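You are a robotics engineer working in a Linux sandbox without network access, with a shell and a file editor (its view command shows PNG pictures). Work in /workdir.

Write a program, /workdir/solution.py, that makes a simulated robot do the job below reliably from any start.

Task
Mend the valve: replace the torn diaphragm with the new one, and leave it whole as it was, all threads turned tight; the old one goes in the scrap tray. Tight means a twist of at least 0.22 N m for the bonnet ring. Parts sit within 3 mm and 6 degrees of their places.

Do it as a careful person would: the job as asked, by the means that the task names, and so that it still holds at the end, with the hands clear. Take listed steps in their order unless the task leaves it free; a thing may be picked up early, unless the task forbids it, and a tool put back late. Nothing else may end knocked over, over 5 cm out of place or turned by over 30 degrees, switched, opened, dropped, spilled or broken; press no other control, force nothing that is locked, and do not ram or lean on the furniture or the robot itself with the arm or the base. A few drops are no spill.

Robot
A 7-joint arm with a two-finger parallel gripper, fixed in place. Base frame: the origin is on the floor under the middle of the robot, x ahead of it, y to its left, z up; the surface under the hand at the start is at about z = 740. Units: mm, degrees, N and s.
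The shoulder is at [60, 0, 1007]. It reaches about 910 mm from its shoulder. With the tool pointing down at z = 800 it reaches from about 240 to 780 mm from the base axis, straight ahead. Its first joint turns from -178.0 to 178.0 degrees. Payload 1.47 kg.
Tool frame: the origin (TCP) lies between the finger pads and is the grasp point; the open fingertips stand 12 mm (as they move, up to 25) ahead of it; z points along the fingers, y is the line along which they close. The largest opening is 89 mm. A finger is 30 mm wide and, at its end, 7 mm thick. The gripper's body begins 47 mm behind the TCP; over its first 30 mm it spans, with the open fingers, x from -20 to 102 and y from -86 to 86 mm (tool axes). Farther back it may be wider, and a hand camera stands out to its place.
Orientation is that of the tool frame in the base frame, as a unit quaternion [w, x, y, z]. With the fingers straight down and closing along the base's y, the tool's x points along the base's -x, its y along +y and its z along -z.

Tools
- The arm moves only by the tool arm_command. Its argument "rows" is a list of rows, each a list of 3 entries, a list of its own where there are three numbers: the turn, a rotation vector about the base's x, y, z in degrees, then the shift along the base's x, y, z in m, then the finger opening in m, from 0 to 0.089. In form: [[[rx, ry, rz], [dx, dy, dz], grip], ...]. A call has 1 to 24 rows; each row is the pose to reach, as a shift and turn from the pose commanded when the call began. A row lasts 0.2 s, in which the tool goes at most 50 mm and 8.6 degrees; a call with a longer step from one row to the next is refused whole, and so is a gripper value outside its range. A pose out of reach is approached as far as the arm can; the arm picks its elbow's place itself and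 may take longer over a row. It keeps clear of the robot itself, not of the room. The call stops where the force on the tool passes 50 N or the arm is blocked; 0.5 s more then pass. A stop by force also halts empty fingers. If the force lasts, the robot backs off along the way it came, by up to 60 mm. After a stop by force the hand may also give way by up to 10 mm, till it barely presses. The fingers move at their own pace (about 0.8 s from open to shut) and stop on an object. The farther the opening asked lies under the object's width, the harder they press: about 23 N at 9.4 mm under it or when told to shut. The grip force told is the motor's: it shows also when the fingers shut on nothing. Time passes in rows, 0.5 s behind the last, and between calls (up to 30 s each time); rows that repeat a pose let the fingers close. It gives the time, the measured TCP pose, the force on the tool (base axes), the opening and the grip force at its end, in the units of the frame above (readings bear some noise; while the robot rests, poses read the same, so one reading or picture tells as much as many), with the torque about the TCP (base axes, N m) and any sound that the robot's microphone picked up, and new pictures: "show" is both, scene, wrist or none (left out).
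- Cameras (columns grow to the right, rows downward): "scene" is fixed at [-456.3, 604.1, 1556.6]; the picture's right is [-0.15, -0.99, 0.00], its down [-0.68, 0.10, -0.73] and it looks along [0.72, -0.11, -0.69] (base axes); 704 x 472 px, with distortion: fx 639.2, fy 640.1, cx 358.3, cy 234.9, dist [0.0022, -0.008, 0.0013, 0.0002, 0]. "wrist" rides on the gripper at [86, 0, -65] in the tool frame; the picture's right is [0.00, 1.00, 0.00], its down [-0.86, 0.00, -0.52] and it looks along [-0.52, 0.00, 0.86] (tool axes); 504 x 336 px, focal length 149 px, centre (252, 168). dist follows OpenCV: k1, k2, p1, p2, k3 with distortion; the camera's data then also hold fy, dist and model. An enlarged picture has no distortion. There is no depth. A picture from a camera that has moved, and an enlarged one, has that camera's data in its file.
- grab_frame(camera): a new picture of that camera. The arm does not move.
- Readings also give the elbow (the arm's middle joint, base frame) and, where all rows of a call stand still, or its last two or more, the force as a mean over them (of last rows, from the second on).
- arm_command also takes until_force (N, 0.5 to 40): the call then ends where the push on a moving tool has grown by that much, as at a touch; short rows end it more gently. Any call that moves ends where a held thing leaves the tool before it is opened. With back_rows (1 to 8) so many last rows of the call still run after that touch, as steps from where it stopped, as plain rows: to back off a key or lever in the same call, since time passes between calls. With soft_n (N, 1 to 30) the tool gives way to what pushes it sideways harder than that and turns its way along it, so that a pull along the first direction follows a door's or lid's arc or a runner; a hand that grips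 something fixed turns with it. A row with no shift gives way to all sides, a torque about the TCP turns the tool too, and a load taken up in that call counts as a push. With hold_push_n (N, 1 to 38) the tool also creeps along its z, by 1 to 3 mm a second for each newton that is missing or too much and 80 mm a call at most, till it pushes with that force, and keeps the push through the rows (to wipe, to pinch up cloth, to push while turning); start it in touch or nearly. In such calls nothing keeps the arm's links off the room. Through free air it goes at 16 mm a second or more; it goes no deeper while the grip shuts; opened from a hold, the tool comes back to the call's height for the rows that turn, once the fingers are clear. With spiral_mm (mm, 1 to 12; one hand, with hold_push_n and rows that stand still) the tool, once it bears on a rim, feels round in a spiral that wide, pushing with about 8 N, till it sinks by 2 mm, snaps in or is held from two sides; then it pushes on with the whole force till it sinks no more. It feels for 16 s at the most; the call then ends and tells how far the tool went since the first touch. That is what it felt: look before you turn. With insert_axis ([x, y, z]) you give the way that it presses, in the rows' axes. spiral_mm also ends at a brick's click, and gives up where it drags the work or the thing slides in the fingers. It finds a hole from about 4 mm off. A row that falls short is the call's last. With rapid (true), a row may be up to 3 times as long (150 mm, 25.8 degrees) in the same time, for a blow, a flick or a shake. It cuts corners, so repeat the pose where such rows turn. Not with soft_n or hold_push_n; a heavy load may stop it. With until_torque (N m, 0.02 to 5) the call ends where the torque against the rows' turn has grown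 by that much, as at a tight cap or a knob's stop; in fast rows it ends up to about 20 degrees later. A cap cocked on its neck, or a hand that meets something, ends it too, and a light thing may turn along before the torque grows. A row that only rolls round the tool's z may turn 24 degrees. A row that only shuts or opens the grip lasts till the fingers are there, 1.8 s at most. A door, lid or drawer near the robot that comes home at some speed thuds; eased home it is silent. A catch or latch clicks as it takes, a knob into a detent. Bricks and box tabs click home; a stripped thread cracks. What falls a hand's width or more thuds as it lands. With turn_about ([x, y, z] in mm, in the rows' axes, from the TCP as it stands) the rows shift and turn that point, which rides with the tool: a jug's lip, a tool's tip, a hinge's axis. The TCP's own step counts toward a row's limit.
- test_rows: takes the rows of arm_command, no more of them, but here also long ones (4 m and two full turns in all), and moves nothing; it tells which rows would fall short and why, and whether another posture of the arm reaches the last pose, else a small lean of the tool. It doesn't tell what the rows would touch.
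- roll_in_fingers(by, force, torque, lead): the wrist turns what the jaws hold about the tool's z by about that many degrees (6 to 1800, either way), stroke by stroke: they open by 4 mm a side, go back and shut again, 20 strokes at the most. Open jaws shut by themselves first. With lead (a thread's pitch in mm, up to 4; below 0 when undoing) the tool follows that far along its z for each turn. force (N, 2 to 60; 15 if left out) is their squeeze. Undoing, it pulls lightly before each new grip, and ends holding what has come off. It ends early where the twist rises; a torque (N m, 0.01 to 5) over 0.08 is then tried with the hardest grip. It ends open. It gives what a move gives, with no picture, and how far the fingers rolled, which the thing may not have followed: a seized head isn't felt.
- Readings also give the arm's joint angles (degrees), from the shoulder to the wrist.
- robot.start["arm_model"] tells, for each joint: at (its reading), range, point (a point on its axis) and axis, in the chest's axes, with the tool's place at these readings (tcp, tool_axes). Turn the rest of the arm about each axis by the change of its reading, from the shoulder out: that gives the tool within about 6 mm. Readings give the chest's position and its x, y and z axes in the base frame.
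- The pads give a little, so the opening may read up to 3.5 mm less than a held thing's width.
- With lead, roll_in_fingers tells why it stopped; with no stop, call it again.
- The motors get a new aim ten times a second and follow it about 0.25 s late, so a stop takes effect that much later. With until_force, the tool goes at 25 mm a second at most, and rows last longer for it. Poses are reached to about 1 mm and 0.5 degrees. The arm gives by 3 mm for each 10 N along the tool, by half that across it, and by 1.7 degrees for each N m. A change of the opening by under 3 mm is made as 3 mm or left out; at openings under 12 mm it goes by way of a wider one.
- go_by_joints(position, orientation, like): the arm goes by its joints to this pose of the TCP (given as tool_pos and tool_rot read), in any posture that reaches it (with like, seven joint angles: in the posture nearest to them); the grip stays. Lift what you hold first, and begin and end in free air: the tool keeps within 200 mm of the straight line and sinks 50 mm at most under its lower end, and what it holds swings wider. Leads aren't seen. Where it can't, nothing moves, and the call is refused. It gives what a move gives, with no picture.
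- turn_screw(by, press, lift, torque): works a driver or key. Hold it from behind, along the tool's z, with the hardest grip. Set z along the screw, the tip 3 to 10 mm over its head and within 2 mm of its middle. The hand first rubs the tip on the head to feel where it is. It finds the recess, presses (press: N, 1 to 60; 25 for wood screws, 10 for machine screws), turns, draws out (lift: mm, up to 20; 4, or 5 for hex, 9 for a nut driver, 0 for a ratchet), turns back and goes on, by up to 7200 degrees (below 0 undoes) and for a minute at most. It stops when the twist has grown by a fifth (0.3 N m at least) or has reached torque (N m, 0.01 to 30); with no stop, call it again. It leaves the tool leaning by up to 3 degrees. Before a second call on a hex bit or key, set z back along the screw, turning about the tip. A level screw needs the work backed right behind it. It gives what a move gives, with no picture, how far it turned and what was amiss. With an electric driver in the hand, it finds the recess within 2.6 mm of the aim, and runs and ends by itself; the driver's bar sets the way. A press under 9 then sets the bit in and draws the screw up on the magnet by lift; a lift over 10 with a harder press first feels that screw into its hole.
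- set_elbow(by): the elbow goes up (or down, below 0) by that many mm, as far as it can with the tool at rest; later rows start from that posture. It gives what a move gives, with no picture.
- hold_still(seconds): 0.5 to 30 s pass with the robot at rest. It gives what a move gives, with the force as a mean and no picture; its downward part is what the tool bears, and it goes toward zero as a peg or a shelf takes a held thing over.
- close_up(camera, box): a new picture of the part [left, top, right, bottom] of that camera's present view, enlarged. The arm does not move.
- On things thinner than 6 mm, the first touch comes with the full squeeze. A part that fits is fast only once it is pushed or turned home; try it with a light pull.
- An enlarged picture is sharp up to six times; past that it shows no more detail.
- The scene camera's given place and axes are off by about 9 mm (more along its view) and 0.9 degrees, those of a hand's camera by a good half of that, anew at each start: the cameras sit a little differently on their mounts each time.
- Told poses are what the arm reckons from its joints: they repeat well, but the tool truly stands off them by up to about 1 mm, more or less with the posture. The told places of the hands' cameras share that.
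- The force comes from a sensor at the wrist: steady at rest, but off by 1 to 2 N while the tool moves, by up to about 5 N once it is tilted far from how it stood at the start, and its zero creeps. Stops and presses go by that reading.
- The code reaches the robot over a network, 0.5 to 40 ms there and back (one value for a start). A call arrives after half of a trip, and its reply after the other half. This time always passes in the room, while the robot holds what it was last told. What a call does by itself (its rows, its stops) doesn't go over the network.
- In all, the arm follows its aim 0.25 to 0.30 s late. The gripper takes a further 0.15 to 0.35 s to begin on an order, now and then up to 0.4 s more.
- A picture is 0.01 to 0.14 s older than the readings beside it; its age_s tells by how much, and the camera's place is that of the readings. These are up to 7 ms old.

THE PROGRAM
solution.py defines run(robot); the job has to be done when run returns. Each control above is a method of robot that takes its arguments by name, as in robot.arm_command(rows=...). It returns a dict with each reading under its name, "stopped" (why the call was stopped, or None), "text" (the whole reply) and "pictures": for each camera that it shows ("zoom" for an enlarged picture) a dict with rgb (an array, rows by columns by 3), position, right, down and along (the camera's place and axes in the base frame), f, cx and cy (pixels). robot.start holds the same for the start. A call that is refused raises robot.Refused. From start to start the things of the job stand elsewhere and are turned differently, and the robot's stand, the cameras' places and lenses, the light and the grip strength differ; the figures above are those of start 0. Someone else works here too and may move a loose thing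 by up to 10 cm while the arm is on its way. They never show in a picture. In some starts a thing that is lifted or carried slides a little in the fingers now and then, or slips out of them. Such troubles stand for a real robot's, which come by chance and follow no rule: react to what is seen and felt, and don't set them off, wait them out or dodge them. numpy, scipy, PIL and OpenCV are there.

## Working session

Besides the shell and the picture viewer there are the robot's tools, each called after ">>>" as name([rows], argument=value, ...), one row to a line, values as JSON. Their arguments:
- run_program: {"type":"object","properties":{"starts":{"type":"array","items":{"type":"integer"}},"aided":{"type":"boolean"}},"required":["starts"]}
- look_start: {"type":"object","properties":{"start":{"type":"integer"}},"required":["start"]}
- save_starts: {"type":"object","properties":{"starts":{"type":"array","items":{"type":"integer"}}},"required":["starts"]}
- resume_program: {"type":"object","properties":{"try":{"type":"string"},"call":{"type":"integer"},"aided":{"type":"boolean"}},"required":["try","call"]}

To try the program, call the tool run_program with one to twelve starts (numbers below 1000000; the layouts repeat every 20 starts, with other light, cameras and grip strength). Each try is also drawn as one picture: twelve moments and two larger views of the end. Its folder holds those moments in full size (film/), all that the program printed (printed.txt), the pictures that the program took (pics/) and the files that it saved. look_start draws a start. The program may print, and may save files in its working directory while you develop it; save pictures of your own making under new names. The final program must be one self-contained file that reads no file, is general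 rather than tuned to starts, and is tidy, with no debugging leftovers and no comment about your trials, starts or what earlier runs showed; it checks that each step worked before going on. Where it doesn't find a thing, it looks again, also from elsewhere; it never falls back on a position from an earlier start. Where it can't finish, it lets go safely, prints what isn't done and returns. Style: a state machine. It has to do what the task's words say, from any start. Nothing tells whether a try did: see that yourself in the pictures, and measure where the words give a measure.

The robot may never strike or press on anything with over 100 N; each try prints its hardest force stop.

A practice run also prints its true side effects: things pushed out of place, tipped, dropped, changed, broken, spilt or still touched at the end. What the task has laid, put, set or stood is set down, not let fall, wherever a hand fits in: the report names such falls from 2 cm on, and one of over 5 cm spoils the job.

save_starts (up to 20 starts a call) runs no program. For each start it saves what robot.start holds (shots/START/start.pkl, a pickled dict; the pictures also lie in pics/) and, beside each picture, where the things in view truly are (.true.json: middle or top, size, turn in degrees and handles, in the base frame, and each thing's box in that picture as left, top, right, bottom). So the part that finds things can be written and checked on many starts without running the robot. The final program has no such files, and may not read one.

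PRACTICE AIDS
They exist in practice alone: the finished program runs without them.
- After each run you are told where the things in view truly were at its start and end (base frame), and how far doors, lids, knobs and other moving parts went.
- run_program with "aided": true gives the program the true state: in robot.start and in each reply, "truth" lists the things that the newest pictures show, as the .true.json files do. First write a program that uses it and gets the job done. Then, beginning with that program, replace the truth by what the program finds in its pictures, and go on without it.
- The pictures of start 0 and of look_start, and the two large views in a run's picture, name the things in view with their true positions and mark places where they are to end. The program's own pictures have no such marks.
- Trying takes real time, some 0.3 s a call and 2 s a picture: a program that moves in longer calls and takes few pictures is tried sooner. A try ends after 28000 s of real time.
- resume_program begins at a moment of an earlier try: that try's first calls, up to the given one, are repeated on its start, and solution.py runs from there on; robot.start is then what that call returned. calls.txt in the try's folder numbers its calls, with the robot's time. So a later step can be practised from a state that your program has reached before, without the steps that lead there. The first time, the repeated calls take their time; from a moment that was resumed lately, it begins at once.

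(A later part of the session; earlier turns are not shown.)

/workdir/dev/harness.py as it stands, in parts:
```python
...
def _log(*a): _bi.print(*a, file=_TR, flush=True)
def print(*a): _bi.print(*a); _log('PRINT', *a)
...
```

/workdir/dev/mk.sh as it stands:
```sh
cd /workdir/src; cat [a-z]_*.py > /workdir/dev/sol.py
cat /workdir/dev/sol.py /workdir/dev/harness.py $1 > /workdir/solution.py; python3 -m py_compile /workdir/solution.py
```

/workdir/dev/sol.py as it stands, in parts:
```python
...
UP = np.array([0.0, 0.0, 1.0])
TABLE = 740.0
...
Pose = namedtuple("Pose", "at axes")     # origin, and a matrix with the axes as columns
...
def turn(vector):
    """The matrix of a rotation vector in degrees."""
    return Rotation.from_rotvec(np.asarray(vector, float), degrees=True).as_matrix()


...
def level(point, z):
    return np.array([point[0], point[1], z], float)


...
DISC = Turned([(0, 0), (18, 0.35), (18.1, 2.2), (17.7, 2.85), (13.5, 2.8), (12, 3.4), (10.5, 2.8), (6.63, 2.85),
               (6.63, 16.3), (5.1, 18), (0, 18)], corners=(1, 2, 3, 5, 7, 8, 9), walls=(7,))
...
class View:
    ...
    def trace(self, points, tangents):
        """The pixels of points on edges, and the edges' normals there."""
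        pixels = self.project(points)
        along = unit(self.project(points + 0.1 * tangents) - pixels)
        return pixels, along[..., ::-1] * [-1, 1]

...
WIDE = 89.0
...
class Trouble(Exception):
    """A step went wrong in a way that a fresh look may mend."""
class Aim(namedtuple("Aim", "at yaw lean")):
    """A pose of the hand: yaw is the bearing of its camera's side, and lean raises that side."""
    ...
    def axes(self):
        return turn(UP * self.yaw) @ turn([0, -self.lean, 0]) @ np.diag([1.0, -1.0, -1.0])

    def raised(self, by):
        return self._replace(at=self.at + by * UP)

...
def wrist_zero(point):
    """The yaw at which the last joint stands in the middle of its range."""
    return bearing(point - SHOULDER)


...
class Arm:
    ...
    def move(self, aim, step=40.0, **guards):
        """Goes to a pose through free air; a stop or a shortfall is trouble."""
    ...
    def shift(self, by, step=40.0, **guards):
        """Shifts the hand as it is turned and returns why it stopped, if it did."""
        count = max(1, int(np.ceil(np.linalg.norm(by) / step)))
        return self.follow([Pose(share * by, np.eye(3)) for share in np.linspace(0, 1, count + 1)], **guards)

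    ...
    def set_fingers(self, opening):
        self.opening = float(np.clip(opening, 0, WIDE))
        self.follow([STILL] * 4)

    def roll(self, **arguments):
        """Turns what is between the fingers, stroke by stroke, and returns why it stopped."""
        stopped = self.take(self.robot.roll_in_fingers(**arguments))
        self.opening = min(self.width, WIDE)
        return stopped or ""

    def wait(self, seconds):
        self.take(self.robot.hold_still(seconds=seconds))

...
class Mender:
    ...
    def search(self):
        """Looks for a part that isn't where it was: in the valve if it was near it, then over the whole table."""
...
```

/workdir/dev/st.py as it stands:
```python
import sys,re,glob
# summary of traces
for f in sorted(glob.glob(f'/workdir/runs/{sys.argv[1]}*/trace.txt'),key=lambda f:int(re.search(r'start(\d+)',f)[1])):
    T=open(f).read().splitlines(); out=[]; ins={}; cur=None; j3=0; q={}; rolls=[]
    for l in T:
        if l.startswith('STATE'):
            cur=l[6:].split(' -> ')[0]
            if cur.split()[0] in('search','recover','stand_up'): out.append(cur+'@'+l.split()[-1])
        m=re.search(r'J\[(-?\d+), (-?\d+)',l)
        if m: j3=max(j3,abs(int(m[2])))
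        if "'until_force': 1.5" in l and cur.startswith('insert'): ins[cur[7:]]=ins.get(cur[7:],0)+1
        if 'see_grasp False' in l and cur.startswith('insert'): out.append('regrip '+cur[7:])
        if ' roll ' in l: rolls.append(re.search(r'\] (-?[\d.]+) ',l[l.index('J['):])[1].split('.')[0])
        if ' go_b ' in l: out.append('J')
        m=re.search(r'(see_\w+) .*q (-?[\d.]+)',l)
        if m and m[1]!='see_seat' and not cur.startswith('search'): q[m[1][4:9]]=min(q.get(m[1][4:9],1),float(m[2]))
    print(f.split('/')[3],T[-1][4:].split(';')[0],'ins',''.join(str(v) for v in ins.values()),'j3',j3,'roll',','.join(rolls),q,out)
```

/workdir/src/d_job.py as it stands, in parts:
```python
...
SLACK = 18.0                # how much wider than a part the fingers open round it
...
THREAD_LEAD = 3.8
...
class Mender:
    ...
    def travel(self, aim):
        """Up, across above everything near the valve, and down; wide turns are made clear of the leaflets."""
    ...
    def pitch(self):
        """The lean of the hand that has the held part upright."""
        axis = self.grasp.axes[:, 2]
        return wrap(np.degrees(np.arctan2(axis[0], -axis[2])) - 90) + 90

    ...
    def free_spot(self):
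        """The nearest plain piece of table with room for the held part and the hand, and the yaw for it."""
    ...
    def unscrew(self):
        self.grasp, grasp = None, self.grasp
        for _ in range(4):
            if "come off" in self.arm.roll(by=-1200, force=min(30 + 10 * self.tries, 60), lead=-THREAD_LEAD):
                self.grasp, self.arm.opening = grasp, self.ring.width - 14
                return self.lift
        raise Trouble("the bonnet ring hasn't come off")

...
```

>>> run_program(starts=[18,4,3,10,15,7,2,8,13,14,16,17], aided=true)

```text
start 18: the program ran to its end; ended at 581 s after 342 calls; force stops 0; side effects: none; picture: runs/025_start18/film.png
truly, at the start (base frame, mm): new diaphragm middle [536.0, 247.0, 749.0], turned 132.0 degrees; valve bonnet middle [460.0, 250.0, 832.0], turned -90.0 degrees; bonnet ring middle [460.0, 250.0, 811.0], turned -90.0 degrees; scrap tray top [430.0, -30.0, 744.0], turned -90.0 degrees; scrap tray middle [430.0, -30.0, 750.0], turned -90.0 degrees; pickling jar leaflet middle [681.0, 30.0, 873.0], turned 90.0 degrees
truly, at the end (base frame, mm): valve bonnet middle [460.0, 250.0, 832.0], turned -90.0 degrees; bonnet ring middle [460.0, 250.0, 810.0], turned -95.0 degrees; torn diaphragm middle [430.0, -30.0, 753.0], turned -90.0 degrees; scrap tray top [430.0, -30.0, 744.0], turned -90.0 degrees; valve leaflet middle [679.0, 470.0, 873.0], turned -90.0 degrees; pickling jar leaflet middle [681.0, 30.0, 873.0], turned 90.0 degrees; scrap tray middle [430.0, -30.0, 750.0], turned -90.0 degrees
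The bonnet ring bears a twist of 0.39 N m.
The valve is mended.

start 4: the program ran to its end; ended at 604 s after 378 calls; force stops 0; side effects: none; picture: runs/025_start4/film.png
truly, at the start (base frame, mm): new diaphragm middle [374.0, 229.0, 749.0], turned 129.0 degrees; valve bonnet middle [460.0, 150.0, 832.0], turned -90.0 degrees; bonnet ring middle [460.0, 150.0, 811.0], turned -90.0 degrees; scrap tray top [430.0, -130.0, 744.0], turned -90.0 degrees; valve leaflet middle [679.0, 370.0, 873.0], turned -90.0 degrees
truly, at the end (base frame, mm): valve bonnet middle [460.0, 150.0, 832.0], turned -87.0 degrees; bonnet ring middle [460.0, 150.0, 810.0], turned -96.0 degrees; torn diaphragm middle [431.0, -130.0, 753.0], turned -102.0 degrees; scrap tray top [430.0, -130.0, 744.0], turned -90.0 degrees; valve leaflet middle [679.0, 370.0, 873.0], turned -90.0 degrees; pickling jar leaflet middle [681.0, -70.0, 873.0], turned 90.0 degrees; scrap tray middle [430.0, -130.0, 750.0], turned -90.0 degrees
The bonnet ring bears a twist of 0.39 N m.
The valve is mended.

start 3: the program ran to its end; ended at 608 s after 379 calls; force stops 0; side effects: none; picture: runs/025_start3/film.png
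truly, at the start (base frame, mm): new diaphragm middle [55.0, 596.0, 749.0], turned -5.0 degrees; valve bonnet middle [219.0, 502.0, 832.0], turned -45.0 degrees; bonnet ring middle [219.0, 502.0, 811.0], turned -45.0 degrees; scrap tray top [133.0, 438.0, 744.0], turned -35.0 degrees; scrap tray middle [133.0, 438.0, 750.0], turned -35.0 degrees
truly, at the end (base frame, mm): valve bonnet middle [220.0, 501.0, 832.0], turned -45.0 degrees; bonnet ring middle [219.0, 502.0, 810.0], turned -48.0 degrees; torn diaphragm middle [128.0, 439.0, 753.0], turned -46.0 degrees; scrap tray top [133.0, 438.0, 744.0], turned -35.0 degrees; scrap tray middle [133.0, 438.0, 750.0], turned -35.0 degrees; valve leaflet middle [218.0, 812.0, 873.0], turned -45.0 degrees; pickling jar leaflet middle [531.0, 503.0, 873.0], turned 135.0 degrees
The bonnet ring bears a twist of 0.38 N m.
The valve is mended.

start 10: the program ran to its end; ended at 573 s after 333 calls; force stops 0; side effects: none; picture: runs/025_start10/film.png
truly, at the start (base frame, mm): new diaphragm middle [536.0, 510.0, 749.0], turned -169.0 degrees; valve bonnet middle [460.0, 300.0, 832.0], turned -90.0 degrees; bonnet ring middle [460.0, 300.0, 811.0], turned -90.0 degrees; scrap tray top [430.0, 20.0, 744.0], turned -90.0 degrees; valve leaflet middle [679.0, 520.0, 873.0], turned -90.0 degrees; scrap tray middle [430.0, 20.0, 750.0], turned -90.0 degrees; pickling jar leaflet middle [681.0, 80.0, 873.0], turned 90.0 degrees
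truly, at the end (base frame, mm): valve bonnet middle [460.0, 300.0, 832.0], turned -90.0 degrees; bonnet ring middle [460.0, 300.0, 810.0], turned -154.0 degrees; torn diaphragm middle [431.0, 21.0, 753.0], turned -91.0 degrees; scrap tray top [430.0, 20.0, 744.0], turned -90.0 degrees; valve leaflet middle [679.0, 520.0, 873.0], turned -90.0 degrees; pickling jar leaflet middle [681.0, 80.0, 873.0], turned 90.0 degrees; scrap tray middle [430.0, 20.0, 750.0], turned -90.0 degrees
The bonnet ring bears a twist of 0.37 N m.
The valve is mended.

start 15: the program ran to its end; ended at 585 s after 364 calls; force stops 0; side effects: none; picture: runs/025_start15/film.png
truly, at the start (base frame, mm): new diaphragm middle [-11.0, 706.0, 749.0], turned -102.0 degrees; valve bonnet middle [149.0, 573.0, 832.0], turned -45.0 degrees; bonnet ring middle [149.0, 573.0, 811.0], turned -45.0 degrees; scrap tray top [325.0, 353.0, 744.0], turned -45.0 degrees; scrap tray middle [325.0, 353.0, 750.0], turned -45.0 degrees; pickling jar leaflet middle [461.0, 574.0, 873.0], turned 135.0 degrees
truly, at the end (base frame, mm): valve bonnet middle [148.0, 573.0, 832.0], turned -44.0 degrees; bonnet ring middle [149.0, 573.0, 810.0], turned -49.0 degrees; torn diaphragm middle [325.0, 353.0, 753.0], turned -46.0 degrees; scrap tray top [325.0, 354.0, 744.0], turned -45.0 degrees; valve leaflet middle [148.0, 883.0, 873.0], turned -45.0 degrees; pickling jar leaflet middle [461.0, 574.0, 873.0], turned 135.0 degrees; scrap tray middle [325.0, 354.0, 750.0], turned -45.0 degrees
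The bonnet ring bears a twist of 0.37 N m.
The valve is mended.

start 7: the program ran to its end; ended at 645 s after 409 calls; force stops 0; side effects: none; picture: runs/025_start7/film.png
truly, at the start (base frame, mm): new diaphragm middle [101.0, 509.0, 749.0], turned -73.0 degrees; valve bonnet middle [113.0, 608.0, 832.0], turned -45.0 degrees; bonnet ring middle [113.0, 608.0, 811.0], turned -45.0 degrees; scrap tray top [290.0, 389.0, 744.0], turned -45.0 degrees; pickling jar leaflet middle [425.0, 609.0, 873.0], turned 135.0 degrees; scrap tray middle [290.0, 389.0, 750.0], turned -45.0 degrees
truly, at the end (base frame, mm): valve bonnet middle [114.0, 608.0, 832.0], turned -63.0 degrees; bonnet ring middle [113.0, 608.0, 810.0], turned -76.0 degrees; torn diaphragm middle [289.0, 388.0, 753.0], turned -45.0 degrees; scrap tray top [290.0, 389.0, 744.0], turned -45.0 degrees; valve leaflet middle [112.0, 918.0, 873.0], turned -45.0 degrees; pickling jar leaflet middle [425.0, 609.0, 873.0], turned 135.0 degrees; scrap tray middle [290.0, 389.0, 750.0], turned -45.0 degrees
The bonnet ring bears a twist of 0.34 N m.
The valve is mended.

start 2: the program ran to its end; ended at 590 s after 366 calls; force stops 0; side effects: none; picture: runs/025_start2/film.png
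truly, at the start (base frame, mm): new diaphragm middle [367.0, 418.0, 749.0], turned -71.0 degrees; valve bonnet middle [510.0, 300.0, 832.0], turned -90.0 degrees; bonnet ring middle [510.0, 300.0, 811.0], turned -90.0 degrees; scrap tray top [480.0, 20.0, 744.0], turned -90.0 degrees
truly, at the end (base frame, mm): valve bonnet middle [510.0, 300.0, 832.0], turned -88.0 degrees; bonnet ring middle [510.0, 300.0, 810.0], turned -92.0 degrees; torn diaphragm middle [480.0, 20.0, 753.0], turned -90.0 degrees; scrap tray top [480.0, 20.0, 744.0], turned -90.0 degrees; valve leaflet middle [733.0, 524.0, 873.0], turned -90.0 degrees; pickling jar leaflet middle [731.0, 80.0, 873.0], turned 90.0 degrees; scrap tray middle [480.0, 20.0, 750.0], turned -90.0 degrees
The bonnet ring bears a twist of 0.33 N m.
The valve is mended.

start 8: the program ran to its end; ended at 598 s after 375 calls; force stops 0; side effects: none; picture: runs/025_start8/film.png
truly, at the start (base frame, mm): new diaphragm middle [372.0, 434.0, 749.0], turned 76.0 degrees; valve bonnet middle [510.0, 200.0, 832.0], turned -90.0 degrees; bonnet ring middle [510.0, 200.0, 811.0], turned -90.0 degrees; scrap tray top [480.0, -80.0, 744.0], turned -90.0 degrees; scrap tray middle [480.0, -80.0, 750.0], turned -90.0 degrees; pickling jar leaflet middle [731.0, -20.0, 873.0], turned 90.0 degrees
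truly, at the end (base frame, mm): valve bonnet middle [510.0, 201.0, 832.0], turned -90.0 degrees; bonnet ring middle [510.0, 200.0, 810.0], turned -95.0 degrees; torn diaphragm middle [482.0, -80.0, 753.0], turned -94.0 degrees; scrap tray top [480.0, -80.0, 744.0], turned -90.0 degrees; valve leaflet middle [729.0, 420.0, 873.0], turned -90.0 degrees; pickling jar leaflet middle [731.0, -20.0, 873.0], turned 90.0 degrees; scrap tray middle [480.0, -80.0, 750.0], turned -90.0 degrees
The bonnet ring bears a twist of 0.41 N m.
The valve is mended.

start 13: the program ran to its end; ended at 610 s after 380 calls; force stops 0; side effects: none; picture: runs/025_start13/film.png
truly, at the start (base frame, mm): new diaphragm middle [327.0, 209.0, 749.0], turned -58.0 degrees; valve bonnet middle [460.0, 200.0, 832.0], turned -90.0 degrees; bonnet ring middle [460.0, 200.0, 811.0], turned -90.0 degrees; scrap tray top [430.0, -80.0, 744.0], turned -90.0 degrees; valve leaflet middle [657.0, 417.0, 873.0], turned -90.0 degrees
truly, at the end (base frame, mm): valve bonnet middle [460.0, 200.0, 832.0], turned -89.0 degrees; bonnet ring middle [460.0, 200.0, 810.0], turned -95.0 degrees; torn diaphragm middle [431.0, -79.0, 753.0], turned -95.0 degrees; scrap tray top [430.0, -80.0, 744.0], turned -90.0 degrees; valve leaflet middle [657.0, 417.0, 873.0], turned -90.0 degrees; pickling jar leaflet middle [681.0, -20.0, 873.0], turned 90.0 degrees; scrap tray middle [430.0, -80.0, 750.0], turned -90.0 degrees
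The bonnet ring bears a twist of 0.34 N m.
The valve is mended.

start 14: the program ran to its end; ended at 591 s after 363 calls; force stops 0; side effects: none; picture: runs/025_start14/film.png
truly, at the start (base frame, mm): new diaphragm middle [473.0, 503.0, 749.0], turned -53.0 degrees; valve bonnet middle [560.0, 350.0, 832.0], turned -90.0 degrees; bonnet ring middle [560.0, 350.0, 811.0], turned -90.0 degrees; scrap tray top [530.0, 70.0, 744.0], turned -90.0 degrees; scrap tray middle [530.0, 70.0, 750.0], turned -90.0 degrees
truly, at the end (base frame, mm): valve bonnet middle [560.0, 350.0, 832.0], turned -87.0 degrees; bonnet ring middle [560.0, 350.0, 810.0], turned -93.0 degrees; torn diaphragm middle [532.0, 70.0, 753.0], turned -91.0 degrees; scrap tray top [530.0, 70.0, 744.0], turned -90.0 degrees; valve leaflet middle [773.0, 572.0, 873.0], turned -89.0 degrees; pickling jar leaflet middle [781.0, 130.0, 873.0], turned 90.0 degrees; scrap tray middle [530.0, 70.0, 750.0], turned -90.0 degrees
The bonnet ring bears a twist of 0.33 N m.
The valve is mended.

start 16: the program ran to its end; ended at 582 s after 349 calls; force stops 0; side effects: none; picture: runs/025_start16/film.png
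truly, at the start (base frame, mm): new diaphragm middle [178.0, 472.0, 749.0], turned -26.0 degrees; valve bonnet middle [290.0, 502.0, 832.0], turned -45.0 degrees; bonnet ring middle [290.0, 502.0, 811.0], turned -45.0 degrees; scrap tray top [467.0, 283.0, 744.0], turned -45.0 degrees
truly, at the end (base frame, mm): valve bonnet middle [290.0, 502.0, 832.0], turned -44.0 degrees; bonnet ring middle [290.0, 502.0, 810.0], turned -50.0 degrees; torn diaphragm middle [466.0, 283.0, 753.0], turned -47.0 degrees; scrap tray top [467.0, 283.0, 744.0], turned -45.0 degrees; valve leaflet middle [279.0, 798.0, 873.0], turned -44.0 degrees; pickling jar leaflet middle [602.0, 503.0, 873.0], turned 135.0 degrees; scrap tray middle [467.0, 283.0, 750.0], turned -45.0 degrees
The bonnet ring bears a twist of 0.35 N m.
The valve is mended.

start 17: the program ran to its end; ended at 598 s after 371 calls; force stops 0; side effects: none; picture: runs/025_start17/film.png
truly, at the start (base frame, mm): new diaphragm middle [25.0, 651.0, 749.0], turned -43.0 degrees; valve bonnet middle [255.0, 537.0, 832.0], turned -45.0 degrees; bonnet ring middle [255.0, 537.0, 811.0], turned -45.0 degrees; scrap tray top [431.0, 318.0, 744.0], turned -45.0 degrees
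truly, at the end (base frame, mm): valve bonnet middle [254.0, 538.0, 832.0], turned -45.0 degrees; bonnet ring middle [255.0, 537.0, 810.0], turned -51.0 degrees; torn diaphragm middle [432.0, 319.0, 753.0], turned -46.0 degrees; scrap tray top [431.0, 318.0, 744.0], turned -45.0 degrees; valve leaflet middle [254.0, 848.0, 873.0], turned -45.0 degrees; pickling jar leaflet middle [567.0, 538.0, 873.0], turned 135.0 degrees; scrap tray middle [431.0, 318.0, 750.0], turned -45.0 degrees
The bonnet ring bears a twist of 0.33 N m.
The valve is mended.
```

```bash
cd /workdir && python3 dev/st.py 025 | cut -c1-250; for s in 2 3 7 10 14 17; do echo -n "$s: "; grep -A1 "STATE screw_on" runs/025_start$s/trace.txt | tail -1 | grep -o "g[0-9./]* J.*" | cut -c1-50 | tr '\n' ' '; grep -B1 "STATE grip bonnet ring -> valve" runs/025_start$s/trace.txt | grep in_valve | grep -o "yaw [-0-9.]*" | tr '\n' ' ';  grep -A1 "STATE check_twist" runs/025_start$s/trace.txt | grep -o " g[0-9./]* "| tr '\n' ' '; grep wring runs/025_start$s/trace.txt | awk '{printf "%s ", $2}'; echo; done; grep "bonnet ->\|see_.*TRUE" runs/025_start7/trace.txt | awk '/STATE/{s=$2;f=($3=="bonnet"&&$4=="->")} !/STATE/&&f{print s,$0}' | grep -v ring | cut -c1-170 | head -20
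```

```text
025_start2 366 calls 589.9 s ins 11311 j3 44 roll -790,-180,903 {'in_va': 0.5, 'grasp': 0.45, 'resti': 0.43} ['J', 'J']
025_start3 379 calls 608.3 s ins 11121 j3 62 roll -760,-210,898 {'in_va': 0.5, 'grasp': 0.42, 'resti': 0.4} ['J', 'J', 'J']
025_start4 378 calls 603.6 s ins 11311 j3 34 roll -930,898 {'in_va': 0.51, 'grasp': 0.47, 'resti': 0.47} ['J', 'J']
025_start7 409 calls 644.6 s ins 11311 j3 54 roll -790,-180,927 {'in_va': 0.46, 'grasp': 0.4, 'resti': 0.41} ['J', 'J', 'J']
025_start8 375 calls 598.0 s ins 11111 j3 124 roll -750,-220,903 {'in_va': 0.49, 'grasp': 0.42, 'resti': 0.03} ['J', 'J', 'search new diaphragm@139', 'J']
025_start10 333 calls 573.3 s ins 11211 j3 77 roll -770,-210,953 {'in_va': 0.51, 'grasp': 0.46, 'resti': 0.44} ['J', 'J', 'J']
025_start13 380 calls 609.7 s ins 13111 j3 29 roll -750,-180,897 {'in_va': 0.5, 'grasp': 0.43, 'resti': 0.4} ['J', 'J', 'J']
025_start14 363 calls 590.6 s ins 11311 j3 49 roll -790,-180,892 {'in_va': 0.46, 'grasp': 0.43, 'resti': 0.44} ['J', 'J', 'J']
025_start15 364 calls 585.0 s ins 11111 j3 52 roll -790,-180,898 {'in_va': 0.52, 'grasp': 0.45, 'resti': 0.45} ['J', 'J', 'J']
025_start16 349 calls 581.6 s ins 11111 j3 53 roll -750,-210,902 {'in_va': 0.53, 'grasp': 0.51, 'resti': 0.49} ['J', 'J', 'J']
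025_start17 371 calls 598.4 s ins 11121 j3 53 roll -780,-180,893 {'in_va': 0.54, 'grasp': 0.5, 'resti': 0.46} ['J', 'J', 'J']
025_start18 342 calls 580.8 s ins 11111 j3 123 roll -760,-220,903 {'in_va': 0.52, 'grasp': 0.44, 'resti': 0.46} ['J', 'J']
2: g71.3/0 J[23, -4, 2, 10] 903.0 the twist at the wr  g57.8/26  -0.10 -0.08 -0.11 0.03 0.26 0.33 0.41 
3: g71.1/0 J[22, 18, -9, 20] 898.0 the twist at the w  g57.1/28  -0.03 -0.05 0.03 0.26 0.30 0.41 0.42 
7: g71.2/0 J[44, 41, -33, -114] 927.0 the twist at th  g58.0/28  0.04 0.07 0.02 -0.02 -0.08 -0.11 -0.05 0.13 0.25 0.41 0.36 
10: g71.1/0 J[18, -24, 10, 67] 953.0 the twist at the   g56.7/28  0.33 0.42 0.37 
14: g71.3/0 J[36, 2, -1, 14] 892.0 the twist at the wr  g57.5/25  -0.03 -0.09 -0.14 -0.02 0.18 0.27 0.35 0.38 
17: g71.0/0 J[29, 16, -10, 12] 893.0 the twist at the   g58.1/28  -0.02 -0.03 -0.14 -0.13 -0.12 0.09 0.26 0.38 0.35 
locate    see_in_valve q 0.57 at [112.9 607.4 812.1] tilt 0.4 TRUE [113.0, 608.0, 832.0] tilt 0 yaw -45.0 cpu 0.2
locate    see_seat [112.8  607.59 812.  ] q 0.44 TRUE [113.0, 608.0, 832.0] tilt 0 yaw -45.0 cpu 0.1
park    see_grasp True grasp [ 0.29 -0.11 29.79] pitch -0.6 foot [151.4 433.2 786.9] q 0.45 TRUE [152.0, 434.0, 806.0] tilt 0 yaw -45.0 cpu 0.5
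check_resting    see_resting q 0.59 at [152.1 434.7 740. ] tilt 0.0 TRUE [152.0, 436.0, 760.0] tilt 0 yaw -45.0 cpu 0.1
next_step    see_in_valve q 0.46 at [112.  607.3 808.4] tilt 1.2 TRUE [113.0, 608.0, 820.0] tilt 0 yaw -45.0 cpu 0.3
next_step    see_seat [112.77 607.51 812.  ] q 0.55 TRUE [113.0, 608.0, 820.0] tilt 0 yaw -45.0 cpu 0.1
next_step    see_grasp True grasp [-0.36 -0.25 42.14] pitch 0.9 foot [-69.3 656.6 788.5] q 0.51 TRUE [-68.0, 657.0, 801.0] tilt 1 yaw -45.0 cpu 1.1
next_step    see_resting q 0.50 at [-71.1 657.  740. ] tilt 0.0 TRUE [-70.0, 658.0, 753.0] tilt 0 yaw -46.0 cpu 0.4
next_step    see_in_valve q 0.80 at [112.2 607.3 807.5] tilt 0.4 TRUE [113.0, 608.0, 814.0] tilt 0 yaw -45.0 cpu 0.1
next_step    see_seat [112.76 607.58 812.  ] q 0.55 TRUE [113.0, 608.0, 814.0] tilt 0 yaw -45.0 cpu 0.1
next_step    see_grasp True grasp [ 0.06 -0.2  31.98] pitch -0.2 foot [-69.9 571.9 788.1] q 0.74 TRUE [-69.0, 573.0, 796.0] tilt 0 yaw -45.0 cpu 0.3
next_step    see_resting q 0.88 at [-70.8 572.6 740. ] tilt 0.0 TRUE [-70.0, 573.0, 747.0] tilt 0 yaw -45.0 cpu 0.1
next_step    see_in_valve q 0.67 at [112.9 607.4 804. ] tilt 0.4 TRUE [113.0, 608.0, 813.0] tilt 0 yaw -45.0 cpu 0.1
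next_step    see_seat [112.74 607.5  812.  ] q 0.64 TRUE [113.0, 608.0, 813.0] tilt 0 yaw -45.0 cpu 0.1
next_step    see_grasp True grasp [-0.5  -0.03 35.03] pitch -0.1 foot [288.3 388.7 791.1] q 0.61 TRUE [288.0, 389.0, 800.0] tilt 1 yaw -45.0 cpu 0.2
next_step    see_resting q 0.67 at [288.6 388.  744. ] tilt 0.0 TRUE [289.0, 388.0, 753.0] tilt 0 yaw -45.0 cpu 0.1
next_step    see_resting q 0.81 at [100.9 508.  740. ] tilt 0.0 TRUE [101.0, 509.0, 749.0] tilt 0 yaw -73.0 cpu 0.4
next_step    see_resting q 0.81 at [100.8 508.3 740. ] tilt 0.0 TRUE [101.0, 509.0, 749.0] tilt 0 yaw -73.0 cpu 0.1
next_step    see_grasp True grasp [ 0.19 -0.17 34.86] pitch -0.2 foot [113.  606.9 825.7] q 0.64 TRUE [113.0, 607.0, 835.0] tilt 1 yaw -83.0 cpu 0.4
next_step    see_in_valve q 0.74 at [112.4 607.2 804.1] tilt 0.5 TRUE [113.0, 608.0, 813.0] tilt 0 yaw -83.0 cpu 0.1
```

```bash
cd /workdir && awk '/STATE locate bonnet -> valve/{f=1} f' runs/025_start7/trace.txt | grep "STATE\|TRUE" | cut -c1-170 | head -14; for s in 18 8; do echo == $s; awk '/STATE locate new diaphragm/{f=1} /STATE check_seated/{f=0} f' runs/025_start$s/trace.txt | sed -e 's/F\[.*T\[[^]]*\]//' -e 's/cpu.*//' | grep -v " look$" | cut -c1-150 | head -32; done
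```

```text
STATE locate bonnet -> valve tries 0 call 238
   see_resting q 0.65 at [152.  434.6 740. ] tilt 0.0 TRUE [152.0, 436.0, 760.0] tilt 0 yaw -45.0 cpu 0.3
   see_resting q 0.61 at [152. 435. 740.] tilt 0.0 TRUE [152.0, 436.0, 760.0] tilt 0 yaw -45.0 cpu 0.2
STATE grip bonnet -> valve tries 0 call 242
STATE lift bonnet -> valve tries 0 call 246
STATE insert bonnet -> valve tries 0 call 247
   see_grasp True grasp [-0.37 -0.14 27.88] pitch 0.5 foot [113.9 607.2 837.8] q 0.40 TRUE [114.0, 607.0, 858.0] tilt 0 yaw -41.0 cpu 0.5
STATE check_seated bonnet -> valve tries 0 call 263
   see_in_valve q 0.56 at [112.7 606.5 811.8] tilt 0.4 TRUE [113.0, 607.0, 832.0] tilt 0 yaw -42.0 cpu 0.2
   see_seat [112.74 607.41 812.  ] q 0.49 TRUE [113.0, 607.0, 832.0] tilt 0 yaw -42.0 cpu 0.1
STATE next_step bonnet -> valve tries 0 call 264
STATE locate bonnet ring -> valve tries 0 call 264
   see_resting q 0.81 at [ 23.7 561.4 740. ] tilt 0.0 TRUE [24.0, 562.0, 751.0] tilt 0 yaw 138.0 cpu 0.4
   see_resting q 0.76 at [ 23.9 561.8 740. ] tilt 0.0 TRUE [24.0, 562.0, 751.0] tilt 0 yaw 138.0 cpu 0.1
== 18
STATE locate new diaphragm -> valve tries 0 call 128
  129 t260 arm_ 4x[0.0, 0.0, 56.1]  at[430.4, -29.6, 864.7]  g28.8/0 J[-10, -14, -4, -151]   
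  130 t263 arm_ 11x[24.4, 278.4, -0.7]  at[454.9, 248.6, 864.0]  g28.8/0 J[8, 5, -1, -144]   
  131 t264 arm_ 4x[79.2, -1.2, 0.0]  at[534.4, 246.7, 863.6]  g28.8/0 J[19, 3, -1, -149]   
   see_resting q 0.86 at [536.1 247.3 740. ] tilt 0.0 TRUE [536.0, 247.0, 749.0] tilt 0 yaw 132.0 
  133 t266 arm_ 3x[1.7, 0.6, -48.6]  at[535.5, 247.5, 815.2]  g28.8/0 J[24, 4, -2, -149]   
   see_resting q 0.86 at [536.4 247.2 740. ] tilt 0.0 TRUE [536.0, 247.0, 749.0] tilt 0 yaw 132.0 
STATE grip new diaphragm -> valve tries 0 call 134
  135 t269 arm_ 5x[0.9, -0.3, -37.6] {'until_force': 4} at[536.3, 247.6, 777.5]  g28.8/0 J[28, 2, -2, -149]   
  136 t270 arm_ 2x[0.1, -0.4, 0.1]  at[536.5, 247.1, 777.6]  g28.8/0 J[28, 2, -1, -149]   
  137 t270 arm_ 1x[0.0, 0.0, -3.0] {'until_force': 4} at[536.5, 246.9, 774.3]  g28.8/0 J[28, 2, -1, -149]   
  138 t272 arm_ 3x[0.0, 0.0, 0.0]  at[536.5, 246.9, 774.2]  g10.8/27 J[28, 2, -1, -149]   
STATE lift new diaphragm -> valve tries 0 call 138
  139 t274 arm_ 3x[0.0, 0.0, 30.0] {'until_force': 20} at[537.0, 246.8, 804.9]  g10.8/26 J[25, 2, -1, -149]   
STATE insert new diaphragm -> valve tries 0 call 139
  140 t275 arm_ 4x[0.0, 0.0, 71.4]  at[536.6, 246.9, 876.5]  g10.8/27 J[18, 4, -1, -149]   
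  141 t276 arm_ 4x[-81.8, 1.3, -0.2]  at[454.9, 248.1, 876.1]  g10.8/27 J[6, 6, -1, -144]   
  142 t278 arm_ 6x[-0.1, 1.9, 0.2]  at[454.3, 250.6, 876.0]  g10.8/27 J[6, 5, -1, -116]   
  143 t279 arm_ 2x[5.6, -0.7, 0.3]  at[460.2, 250.0, 876.1]  g10.8/26 J[7, 5, -1, -116]   
  144 t280 arm_ 2x[-0.3, -0.1, -15.8]  at[460.1, 249.4, 860.7]  g10.8/27 J[8, 5, 0, -117]   
   see_grasp True grasp [-0.02  0.23 34.38] pitch 0.2 foot [460.2 249.8 826.3] q 0.68 TRUE [460.0, 250.0, 836.0] tilt 0 yaw 104.0 
  146 t282 arm_ 4x[-0.3, 0.3, -12.3] {'until_force': 4} at[459.8, 249.9, 847.9]  g10.8/27 J[10, 5, -1, -117]   
  147 t283 arm_ 2x[-0.0, -0.2, -0.5]  at[459.8, 250.2, 847.9]  g10.8/27 J[10, 5, -1, -116]   
  148 t284 arm_ 1x[0.0, -0.2, 0.0]  at[459.8, 250.2, 848.0]  g10.8/26 J[10, 5, -1, -116]   
  149 t286 arm_ 12x[0.0, 0.0, -6.0] {'until_force': 1.5} at[459.4, 249.8, 842.1]  g10.8/27 J[11, 5, -1, -116]   
  150 t289 arm_ 10x[0.0, 0.0, -6.7] {'until_force': 2} at[459.7, 249.8, 838.3]  g10.8/27 J[11, 5, -2, -116]  stopped in row 8: the force on the tool c
  151 t290 arm_ 3x[0.0, 0.0, 0.0]  at[459.7, 249.8, 838.3]  g28.8/0 J[11, 5, -2, -116]   
  152 t291 arm_ 2x[0.0, 0.0, 30.0]  at[459.7, 249.6, 868.6]  g28.8/0 J[8, 5, -1, -116]   
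  153 t292 hold  {'seconds': 0.5} at[459.7, 249.5, 868.1]  g28.8/0 J[8, 5, -1, -116]   
== 8
STATE locate new diaphragm -> valve tries 0 call 133
  134 t253 arm_ 4x[0.0, 0.0, 56.1]  at[481.8, -80.2, 864.8]  g28.8/0 J[1, -12, 0, -158]   
  135 t258 arm_ 20x[-99.6, 512.2, -0.8]  at[381.9, 432.3, 863.3]  g28.8/0 J[21, 20, -9, -91]   
   see_resting q 0.87 at [372.2 433.9 740. ] tilt 0.0 TRUE [372.0, 434.0, 749.0] tilt 0 yaw 76.0 
  137 t259 arm_ 2x[-9.7, 1.6, 0.7]  at[372.2, 433.5, 864.6]  g28.8/0 J[20, 20, -9, -90]   
  138 t260 arm_ 3x[0.0, 0.4, -49.6]  at[372.3, 433.6, 814.7]  g28.8/0 J[25, 19, -11, -89]   
   see_resting q 0.03 at [382.1 414.1 740. ] tilt 0.0 TRUE [390.0, 363.0, 749.0] tilt 0 yaw 63.0 
STATE search new diaphragm -> valve tries 0 call 139
  140 t262 arm_ 3x[0.0, 0.0, 49.3]  at[372.0, 433.6, 864.1]  g88.8/0 J[20, 20, -9, -90]   
  141 t265 arm_ 13x[158.2, -233.4, 135.9]  at[530.8, 200.3, 1000.2]  g88.8/0 J[7, 12, -2, -147]   
  147 t268 arm_ 10x[-137.1, 160.4, -136.2]  at[393.0, 361.3, 863.7]  g88.8/0 J[12, 21, -6, -99]   
   see_resting q 0.87 at [389.7 362.5 740. ] tilt 0.0 TRUE [390.0, 363.0, 749.0] tilt 0 yaw 63.0 
STATE locate new diaphragm -> valve tries 1 call 148
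  149 t272 arm_ 11x[62.3, -185.8, 196.3]  at[455.6, 174.9, 1059.8]  g88.8/0 J[-9, 9, 2, -141]   
  150 t273 go_b  {'position': [455.6, 174.9, 1059.8], 'orientation': [0.0010000085001083765, 0.14100119851528106, 0.9900084151072928, 0.00100000850010
  151 t276 arm_ 11x[-65.9, 187.4, -195.6]  at[389.5, 362.4, 864.3]  g28.3/0 J[11, 10, -3, -101]   
   see_resting q 0.86 at [390.  362.3 740. ] tilt 0.0 TRUE [390.0, 363.0, 749.0] tilt 0 yaw 63.0 
  153 t278 arm_ 3x[0.5, -0.1, -49.3]  at[389.9, 362.3, 814.7]  g28.3/0 J[17, 10, -4, -100]   
   see_resting q 0.86 at [390.  362.5 740. ] tilt 0.0 TRUE [390.0, 363.0, 749.0] tilt 0 yaw 63.0 
STATE grip new diaphragm -> valve tries 1 call 154
  155 t280 arm_ 5x[0.1, 0.2, -37.1] {'until_force': 4} at[389.7, 362.2, 777.9]  g28.3/0 J[22, 9, -6, -99]   
  156 t281 arm_ 2x[0.3, 0.3, -0.3]  at[390.7, 362.7, 777.8]  g28.3/0 J[21, 10, -5, -100]   
  157 t282 arm_ 1x[-0.7, -0.3, -0.0]  at[389.9, 362.2, 777.0]  g28.3/0 J[21, 10, -5, -100]   
  158 t283 arm_ 1x[0.0, 0.0, -2.4] {'until_force': 4} at[389.9, 361.9, 775.1]  g28.3/0 J[22, 10, -6, -100]   
  159 t285 arm_ 3x[0.0, 0.0, 0.0]  at[389.9, 361.8, 775.1]  g10.9/28 J[22, 10, -6, -100]   
STATE lift new diaphragm -> valve tries 1 call 159
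  160 t286 arm_ 3x[0.0, 0.0, 30.0] {'until_force': 25} at[389.8, 362.4, 804.8]  g10.9/28 J[18, 10, -4, -100]   
STATE insert new diaphragm -> valve tries 1 call 160
  161 t288 arm_ 4x[0.0, 0.0, 72.3]  at[389.8, 362.5, 877.3]  g10.9/28 J[10, 12, -3, -101]   
  162 t290 arm_ 9x[120.6, -162.8, -0.2]  at[510.6, 199.5, 877.1]  g10.9/28 J[10, 3, -1, -126]   
  163 t291 arm_ 2x[-0.2, 0.2, -16.0]  at[510.3, 199.6, 861.0]  g10.9/28 J[12, 3, 0, -127]   
   see_grasp True grasp [-0.36 -0.42 34.99] pitch 0.3 foot [510.2 199.2 826. ] q 0.66 TRUE [510.0, 200.0, 835.0] tilt 0 yaw 63.0 
```

```bash
cd /workdir && for s in 18 8 10; do echo == $s; python3 - $s <<'E'
import re,sys
T=open(f'/workdir/runs/025_start{sys.argv[1]}/trace.txt').read().splitlines(); last=0; st=''
for l in T:
    if l.startswith('STATE'): st=l[6:40]
    m=re.search(r'J\[(-?\d+), (-?\d+)',l)
    if m:
        j=int(m[2])
        if abs(j-last)>14: print(st,'|',re.sub(r"F\[.*T\[[^]]*\]|\{'pos.*\}",'',l)[:130])
        last=j
E
done; grep -m1 -A1 "go_b" runs/025_start18/trace.txt | cut -c1-420; grep "^ *[0-9]* " runs/025_start18/trace.txt | head -8 | cut -c1-150
```

```text
== 18
unscrew bonnet ring -> table tries |   39 t119 roll  {'by': -1200, 'force': 30, 'lead': -3.8} at[459.5, 249.8, 835.6]  g71.2/0 J[12, 23, -6, -152] -760.0  
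unscrew bonnet ring -> table tries |   40 t137 roll  {'by': -1200, 'force': 30, 'lead': -3.8} at[459.9, 249.8, 843.9]  g56.9/26 J[27, 69, -34, -173] -220.0 it has come
park bonnet ring -> table tries 0  |   44 t144 arm_ 13x[-89.6, 1.0, 0.6]  at[365.0, 251.2, 890.7]  g56.9/27 J[20, 115, -23, -92]   
park bonnet ring -> table tries 0  |   47 t148 arm_ 9x[-0.6, -0.1, -38.7] {'until_force': 3} at[364.8, 251.8, 773.9]  g56.9/27 J[-17, 121, 30, -132]   
park bonnet ring -> table tries 0  |   50 t153 arm_ 2x[0.0, 0.0, 38.7]  at[364.6, 251.6, 806.1]  g75.1/0 J[-10, 108, 18, -123]   
locate bonnet -> table tries 0 cal |   55 t161 go_b   at[408.8, 217.8, 1059.8]  g75.1/0 J[-13, -5, -1, -139]   
discard torn diaphragm -> tray tri |   118 t248 arm_ 11x[-33.4, -276.7, 0.0]  at[426.5, -27.4, 876.7]  g10.8/27 J[-12, -14, -4, -150]   
locate new diaphragm -> valve trie |   130 t263 arm_ 11x[24.4, 278.4, -0.7]  at[454.9, 248.6, 864.0]  g28.8/0 J[8, 5, -1, -144]   
locate torn diaphragm -> tray trie |   339 t578 arm_ 12x[-29.4, -279.2, -0.4]  at[430.5, -29.6, 887.7]  g29.2/0 J[-13, -6, -2, -152]   
next_step torn diaphragm -> tray t |   342 t581 arm_ 12x[49.3, 279.2, 112.3]  at[479.4, 249.6, 999.7]  g88.8/0 J[2, 13, -1, -137]   
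== 8
find_valve bonnet ring -> table tr |   1 t1 arm_ 2x[0.0, 0.0, 11.0]  at[391.4, 6.1, 1060.2]  g88.8/0 J[-59, -48, -40, -136]   
find_valve bonnet ring -> table tr |   2 t3 arm_ 6x[54.5, 165.7, -0.2]  at[446.4, 171.8, 1060.1]  g88.8/0 J[-36, -63, -31, -123]   
calibrate bonnet ring -> table tri |   5 t7 go_b   at[460.5, 173.5, 1059.8]  g88.8/0 J[-8, -4, 0, -140]   
calibrate bonnet ring -> table tri |   17 t27 arm_ 24x[-0.4, -0.5, 0.2]  at[509.8, 200.3, 877.1]  g88.8/0 J[10, -6, 2, -52]   
unscrew bonnet ring -> table tries |   34 t107 roll  {'by': -1200, 'force': 30, 'lead': -3.8} at[509.9, 199.8, 836.0]  g71.7/0 J[16, 23, -8, -151] -750.0  
unscrew bonnet ring -> table tries |   35 t125 roll  {'by': -1200, 'force': 30, 'lead': -3.8} at[510.2, 199.9, 843.2]  g57.7/28 J[27, 62, -31, -176] -220.0 it has come
park bonnet ring -> table tries 0  |   39 t132 arm_ 12x[-89.8, -0.2, -0.1]  at[414.8, 198.5, 891.5]  g57.7/28 J[16, 114, -19, -107]   
locate bonnet -> table tries 0 cal |   50 t148 go_b   at[455.2, 175.5, 1061.1]  g75.6/0 J[-9, -2, -1, -139]   
discard torn diaphragm -> tray tri |   123 t242 arm_ 11x[-29.2, -275.9, 0.6]  at[481.0, -76.3, 875.7]  g10.9/28 J[-1, -8, 0, -158]   
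locate new diaphragm -> valve trie |   135 t258 arm_ 20x[-99.6, 512.2, -0.8]  at[381.9, 432.3, 863.3]  g28.8/0 J[21, 20, -9, -91]   
locate torn diaphragm -> tray trie |   372 t594 arm_ 12x[-28.1, -279.3, 0.3]  at[481.3, -79.8, 888.2]  g28.8/0 J[-2, -2, 0, -160]   
next_step torn diaphragm -> tray t |   375 t598 arm_ 12x[48.8, 280.1, 111.8]  at[530.9, 200.5, 1000.0]  g88.8/0 J[7, 15, -2, -146]   
== 10
calibrate bonnet ring -> table tri |   17 t26 arm_ 24x[-0.2, -0.3, 0.1]  at[459.9, 300.2, 876.6]  g88.8/0 J[12, -12, 3, -52]   
unscrew bonnet ring -> table tries |   40 t114 roll  {'by': -1200, 'force': 30, 'lead': -3.8} at[460.0, 299.7, 835.6]  g71.7/0 J[18, 28, -11, -155] -770.0  
unscrew bonnet ring -> table tries |   41 t131 roll  {'by': -1200, 'force': 30, 'lead': -3.8} at[460.3, 300.0, 843.7]  g57.3/28 J[24, 52, -25, -176] -210.0 it has come
locate bonnet -> table tries 0 cal |   54 t150 arm_ 4x[0.0, 0.0, 82.2]  at[365.8, 300.0, 888.7]  g75.6/0 J[-8, 77, 10, -113]   
locate bonnet -> table tries 0 cal |   55 t153 arm_ 8x[46.4, -36.0, 171.3]  at[412.4, 264.8, 1059.8]  g75.6/0 J[-14, 54, 12, -150]   
locate bonnet -> table tries 0 cal |   56 t155 go_b   at[413.0, 265.0, 1060.0]  g75.6/0 J[-8, -2, 0, -140]   
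discard torn diaphragm -> tray tri |   125 t251 arm_ 11x[-30.5, -276.1, 0.6]  at[429.6, 23.1, 877.3]  g10.8/28 J[-12, -15, -4, -142]   
locate new diaphragm -> valve trie |   137 t267 arm_ 19x[25.0, 490.5, -0.4]  at[455.5, 511.4, 863.4]  g28.8/0 J[41, 7, -5, -122]   
screw_on bonnet ring -> valve trie |   279 t505 roll  {'by': 1200, 'force': 20, 'lead': 3.8, 'torque': 0.33} at[459.8, 300.1, 828.5]  g71.1/0 J[18, -24, 10, 67] 953.0 
locate bonnet ring -> valve tries  |   287 t520 go_b   at[412.3, 264.0, 1059.7]  g75.3/0 J[-8, -2, 0, -139]   
locate torn diaphragm -> tray trie |   330 t570 arm_ 12x[-28.4, -279.3, -0.0]  at[431.0, 20.7, 888.1]  g28.5/0 J[-13, -17, -5, -142]   
next_step torn diaphragm -> tray t |   333 t573 arm_ 12x[49.2, 279.3, 111.9]  at[480.3, 300.4, 999.8]  g88.8/0 J[8, 1, 0, -134]   
  6 t15 go_b  {'position': [409.0, 221.9, 1059.5], 'orientation': [0.0009998845200065237, 0.06499249380042403, 0.9978847509665106, -0.0009998845200065237], 'like': [32.448878782532084, 0, 0, 110, 0, 70, -140.09815584314623]} at[408.8, 221.8, 1059.6] F[-0.3, -0.1, 0.3] T[0.02, -0.04, 0.0] g88.8/0 J[-13, -2, 0, -140]   
  7 t16 arm_ 4x[51.1, 32.4, -59.6]  at[460.3, 254.2, 999.8] F[0.1, -0.2, 0.4] T[0.03, 0.02, 0.01] g88.8/0 J[0, -2, 0, -155]   
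  1 t6 arm_ 24x[-33.6, 187.6, -10.7]  at[440.1, -1.5, 1072.6] F[-0.1, 0.3, 0.2] T[-0.04, -0.01, 0.0] g88.8/0 J[-19, 2, 0, 12]   
  2 t11 arm_ 24x[-33.6, 187.6, -10.7]  at[406.5, 186.7, 1061.8] F[0.1, -0.1, 0.1] T[0.02, 0.01, 0.01] g88.8/0 J[-17, -2, 0, -126]   
  3 t12 arm_ 5x[-5.6, 31.3, -1.8]  at[401.5, 218.1, 1060.1] F[-0.1, -0.1, 0.2] T[0.01, -0.02, 0.0] g88.8/0 J[-14, -3, 0, -150]   
  4 look
  5 t14 arm_ 3x[7.8, 3.9, -0.1]  at[409.0, 221.9, 1059.5] F[-0.3, 0.0, 0.3] T[0.0, -0.04, 0.01] g88.8/0 J[-13, -2, 0, -140]   
  6 t15 go_b  {'position': [409.0, 221.9, 1059.5], 'orientation': [0.0009998845200065237, 0.06499249380042403, 0.9978847509665106, -0.0009998845200065
  7 t16 arm_ 4x[51.1, 32.4, -59.6]  at[460.3, 254.2, 999.8] F[0.1, -0.2, 0.4] T[0.03, 0.02, 0.01] g88.8/0 J[0, -2, 0, -155]   
  8 t17 arm_ 3x[-0.4, -0.0, -69.8]  at[459.3, 254.3, 929.8] F[-0.1, 0.0, 0.3] T[-0.02, -0.01, 0.0] g88.8/0 J[3, -2, 0, -155]   
```

```bash
cd /workdir && python3 - <<'E'
p='src/d_job.py'; s=open(p).read()
s=s.replace('''        self.grasp, grasp = None, self.grasp
        for _ in range(4):
            if "come off" in self.arm.roll(by=-1200, force=min(30 + 10 * self.tries, 60), lead=-THREAD_LEAD):
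                self.grasp, self.arm.opening = grasp, self.ring.width - 14
                return self.lift
''','''        arm, self.grasp, grasp = self.arm, None, self.grasp
        for _ in range(4):
            arm.set_fingers(self.ring.width + SLACK)
            arm.move(Aim(level(self.plan.aim.at, arm.aim.at[2]), wrist_zero(self.valve) + 30, 0.0))
            if "come off" in arm.roll(by=-1200, force=min(30 + 10 * self.tries, 60), lead=-THREAD_LEAD):
                self.grasp, arm.opening = grasp, self.ring.width - 14
                return self.lift
''')
open(p,'w').write(s)
E
cat > dev/drop.py <<'E'
def _hook(m, spy):
    rng = np.random.default_rng(int(abs(spy.start['tool_pos'][0]*10)))
    done = set()
    def sabotage(orig):
        def f():
            part, arm = m.part, m.arm
            if part.name in done or (m.goal == 'valve' and part is not m.new): return orig()
            done.add(part.name)
            g = m.grasp; m.grasp = Pose(g.at, turn([0, -80, 0]) @ g.axes)
            if m.pitch() < 0: m.grasp = Pose(g.at, turn([0, 80, 0]) @ g.axes)
            st = m.steps[0]; m.steps[0] = (part, 'table'); spot, yaw = m.free_spot(); m.steps[0] = st
            m.grasp = g
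            yaw += rng.uniform(-25, 25)
            aim = Aim(spot, yaw, 84.0); mid = g.at + g.axes[:, 2] * part.height / 2
            aim = aim._replace(at=level(spot - aim.axes @ mid, TABLE + (46 if part.shape is DISC else 38)))
            m.travel(aim.raised(40)); arm.move(aim, step=10, until_force=5)
            _log('SABOTAGE', part.name, spot.round(), yaw)
            arm.set_fingers(WIDE); arm.wait(2); arm.shift(UP * 60)
            raise Trouble('SIM drop ' + part.name)
        f.__name__ = orig.__name__
        return f
    for n in ('park', 'discard', 'insert'): setattr(m, n, sabotage(getattr(m, n)))
E
sh dev/mk.sh dev/drop.py
```

```text
cat: dev/drop.py: No such file or directory
```

>>> run_program(starts=[0,2,13], aided=true)

```text
start 0: the program ran to its end; ended at 1056 s after 792 calls; force stops 0; side effects: none; picture: runs/026_start0/film.png
truly, at the start (base frame, mm): new diaphragm middle [140.0, 676.0, 749.0], turned -110.0 degrees; valve bonnet middle [219.0, 502.0, 832.0], turned -45.0 degrees; bonnet ring middle [219.0, 502.0, 811.0], turned -45.0 degrees; scrap tray top [396.0, 283.0, 744.0], turned -45.0 degrees; scrap tray middle [396.0, 283.0, 750.0], turned -45.0 degrees
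truly, at the end (base frame, mm): valve bonnet middle [219.0, 502.0, 832.0], turned -46.0 degrees; bonnet ring middle [219.0, 502.0, 810.0], turned -7.0 degrees; torn diaphragm middle [396.0, 284.0, 753.0], turned -46.0 degrees; scrap tray top [396.0, 283.0, 744.0], turned -45.0 degrees; valve leaflet middle [218.0, 812.0, 873.0], turned -45.0 degrees; pickling jar leaflet middle [531.0, 503.0, 873.0], turned 135.0 degrees; scrap tray middle [396.0, 283.0, 750.0], turned -45.0 degrees
The bonnet ring bears a twist of 0.25 N m.
The valve is mended.

start 2: the program ran to its end; ended at 648 s after 416 calls; force stops 0; side effects: none; picture: runs/026_start2/film.png
truly, at the start (base frame, mm): new diaphragm middle [367.0, 418.0, 749.0], turned -71.0 degrees; valve bonnet middle [510.0, 300.0, 832.0], turned -90.0 degrees; bonnet ring middle [510.0, 300.0, 811.0], turned -90.0 degrees; scrap tray top [480.0, 20.0, 744.0], turned -90.0 degrees
truly, at the end (base frame, mm): valve bonnet middle [510.0, 300.0, 832.0], turned -87.0 degrees; bonnet ring middle [510.0, 300.0, 810.0], turned -57.0 degrees; torn diaphragm middle [480.0, 21.0, 753.0], turned -90.0 degrees; scrap tray top [480.0, 20.0, 744.0], turned -90.0 degrees; valve leaflet middle [733.0, 524.0, 873.0], turned -90.0 degrees; pickling jar leaflet middle [731.0, 80.0, 873.0], turned 90.0 degrees; scrap tray middle [480.0, 20.0, 750.0], turned -90.0 degrees
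The bonnet ring bears a twist of 0.34 N m.
The valve is mended.

start 13: the program ran to its end; ended at 683 s after 450 calls; force stops 0; side effects: none; picture: runs/026_start13/film.png
truly, at the start (base frame, mm): new diaphragm middle [327.0, 209.0, 749.0], turned -58.0 degrees; valve bonnet middle [460.0, 200.0, 832.0], turned -90.0 degrees; bonnet ring middle [460.0, 200.0, 811.0], turned -90.0 degrees; scrap tray top [430.0, -80.0, 744.0], turned -90.0 degrees; valve leaflet middle [657.0, 417.0, 873.0], turned -90.0 degrees
truly, at the end (base frame, mm): valve bonnet middle [460.0, 200.0, 832.0], turned -89.0 degrees; bonnet ring middle [460.0, 200.0, 810.0], turned -53.0 degrees; torn diaphragm middle [430.0, -80.0, 753.0], turned -94.0 degrees; scrap tray top [430.0, -80.0, 744.0], turned -90.0 degrees; valve leaflet middle [657.0, 417.0, 873.0], turned -90.0 degrees; pickling jar leaflet middle [681.0, -20.0, 873.0], turned 90.0 degrees; scrap tray middle [430.0, -80.0, 750.0], turned -90.0 degrees
The bonnet ring bears a twist of 0.41 N m.
The valve is mended.
```

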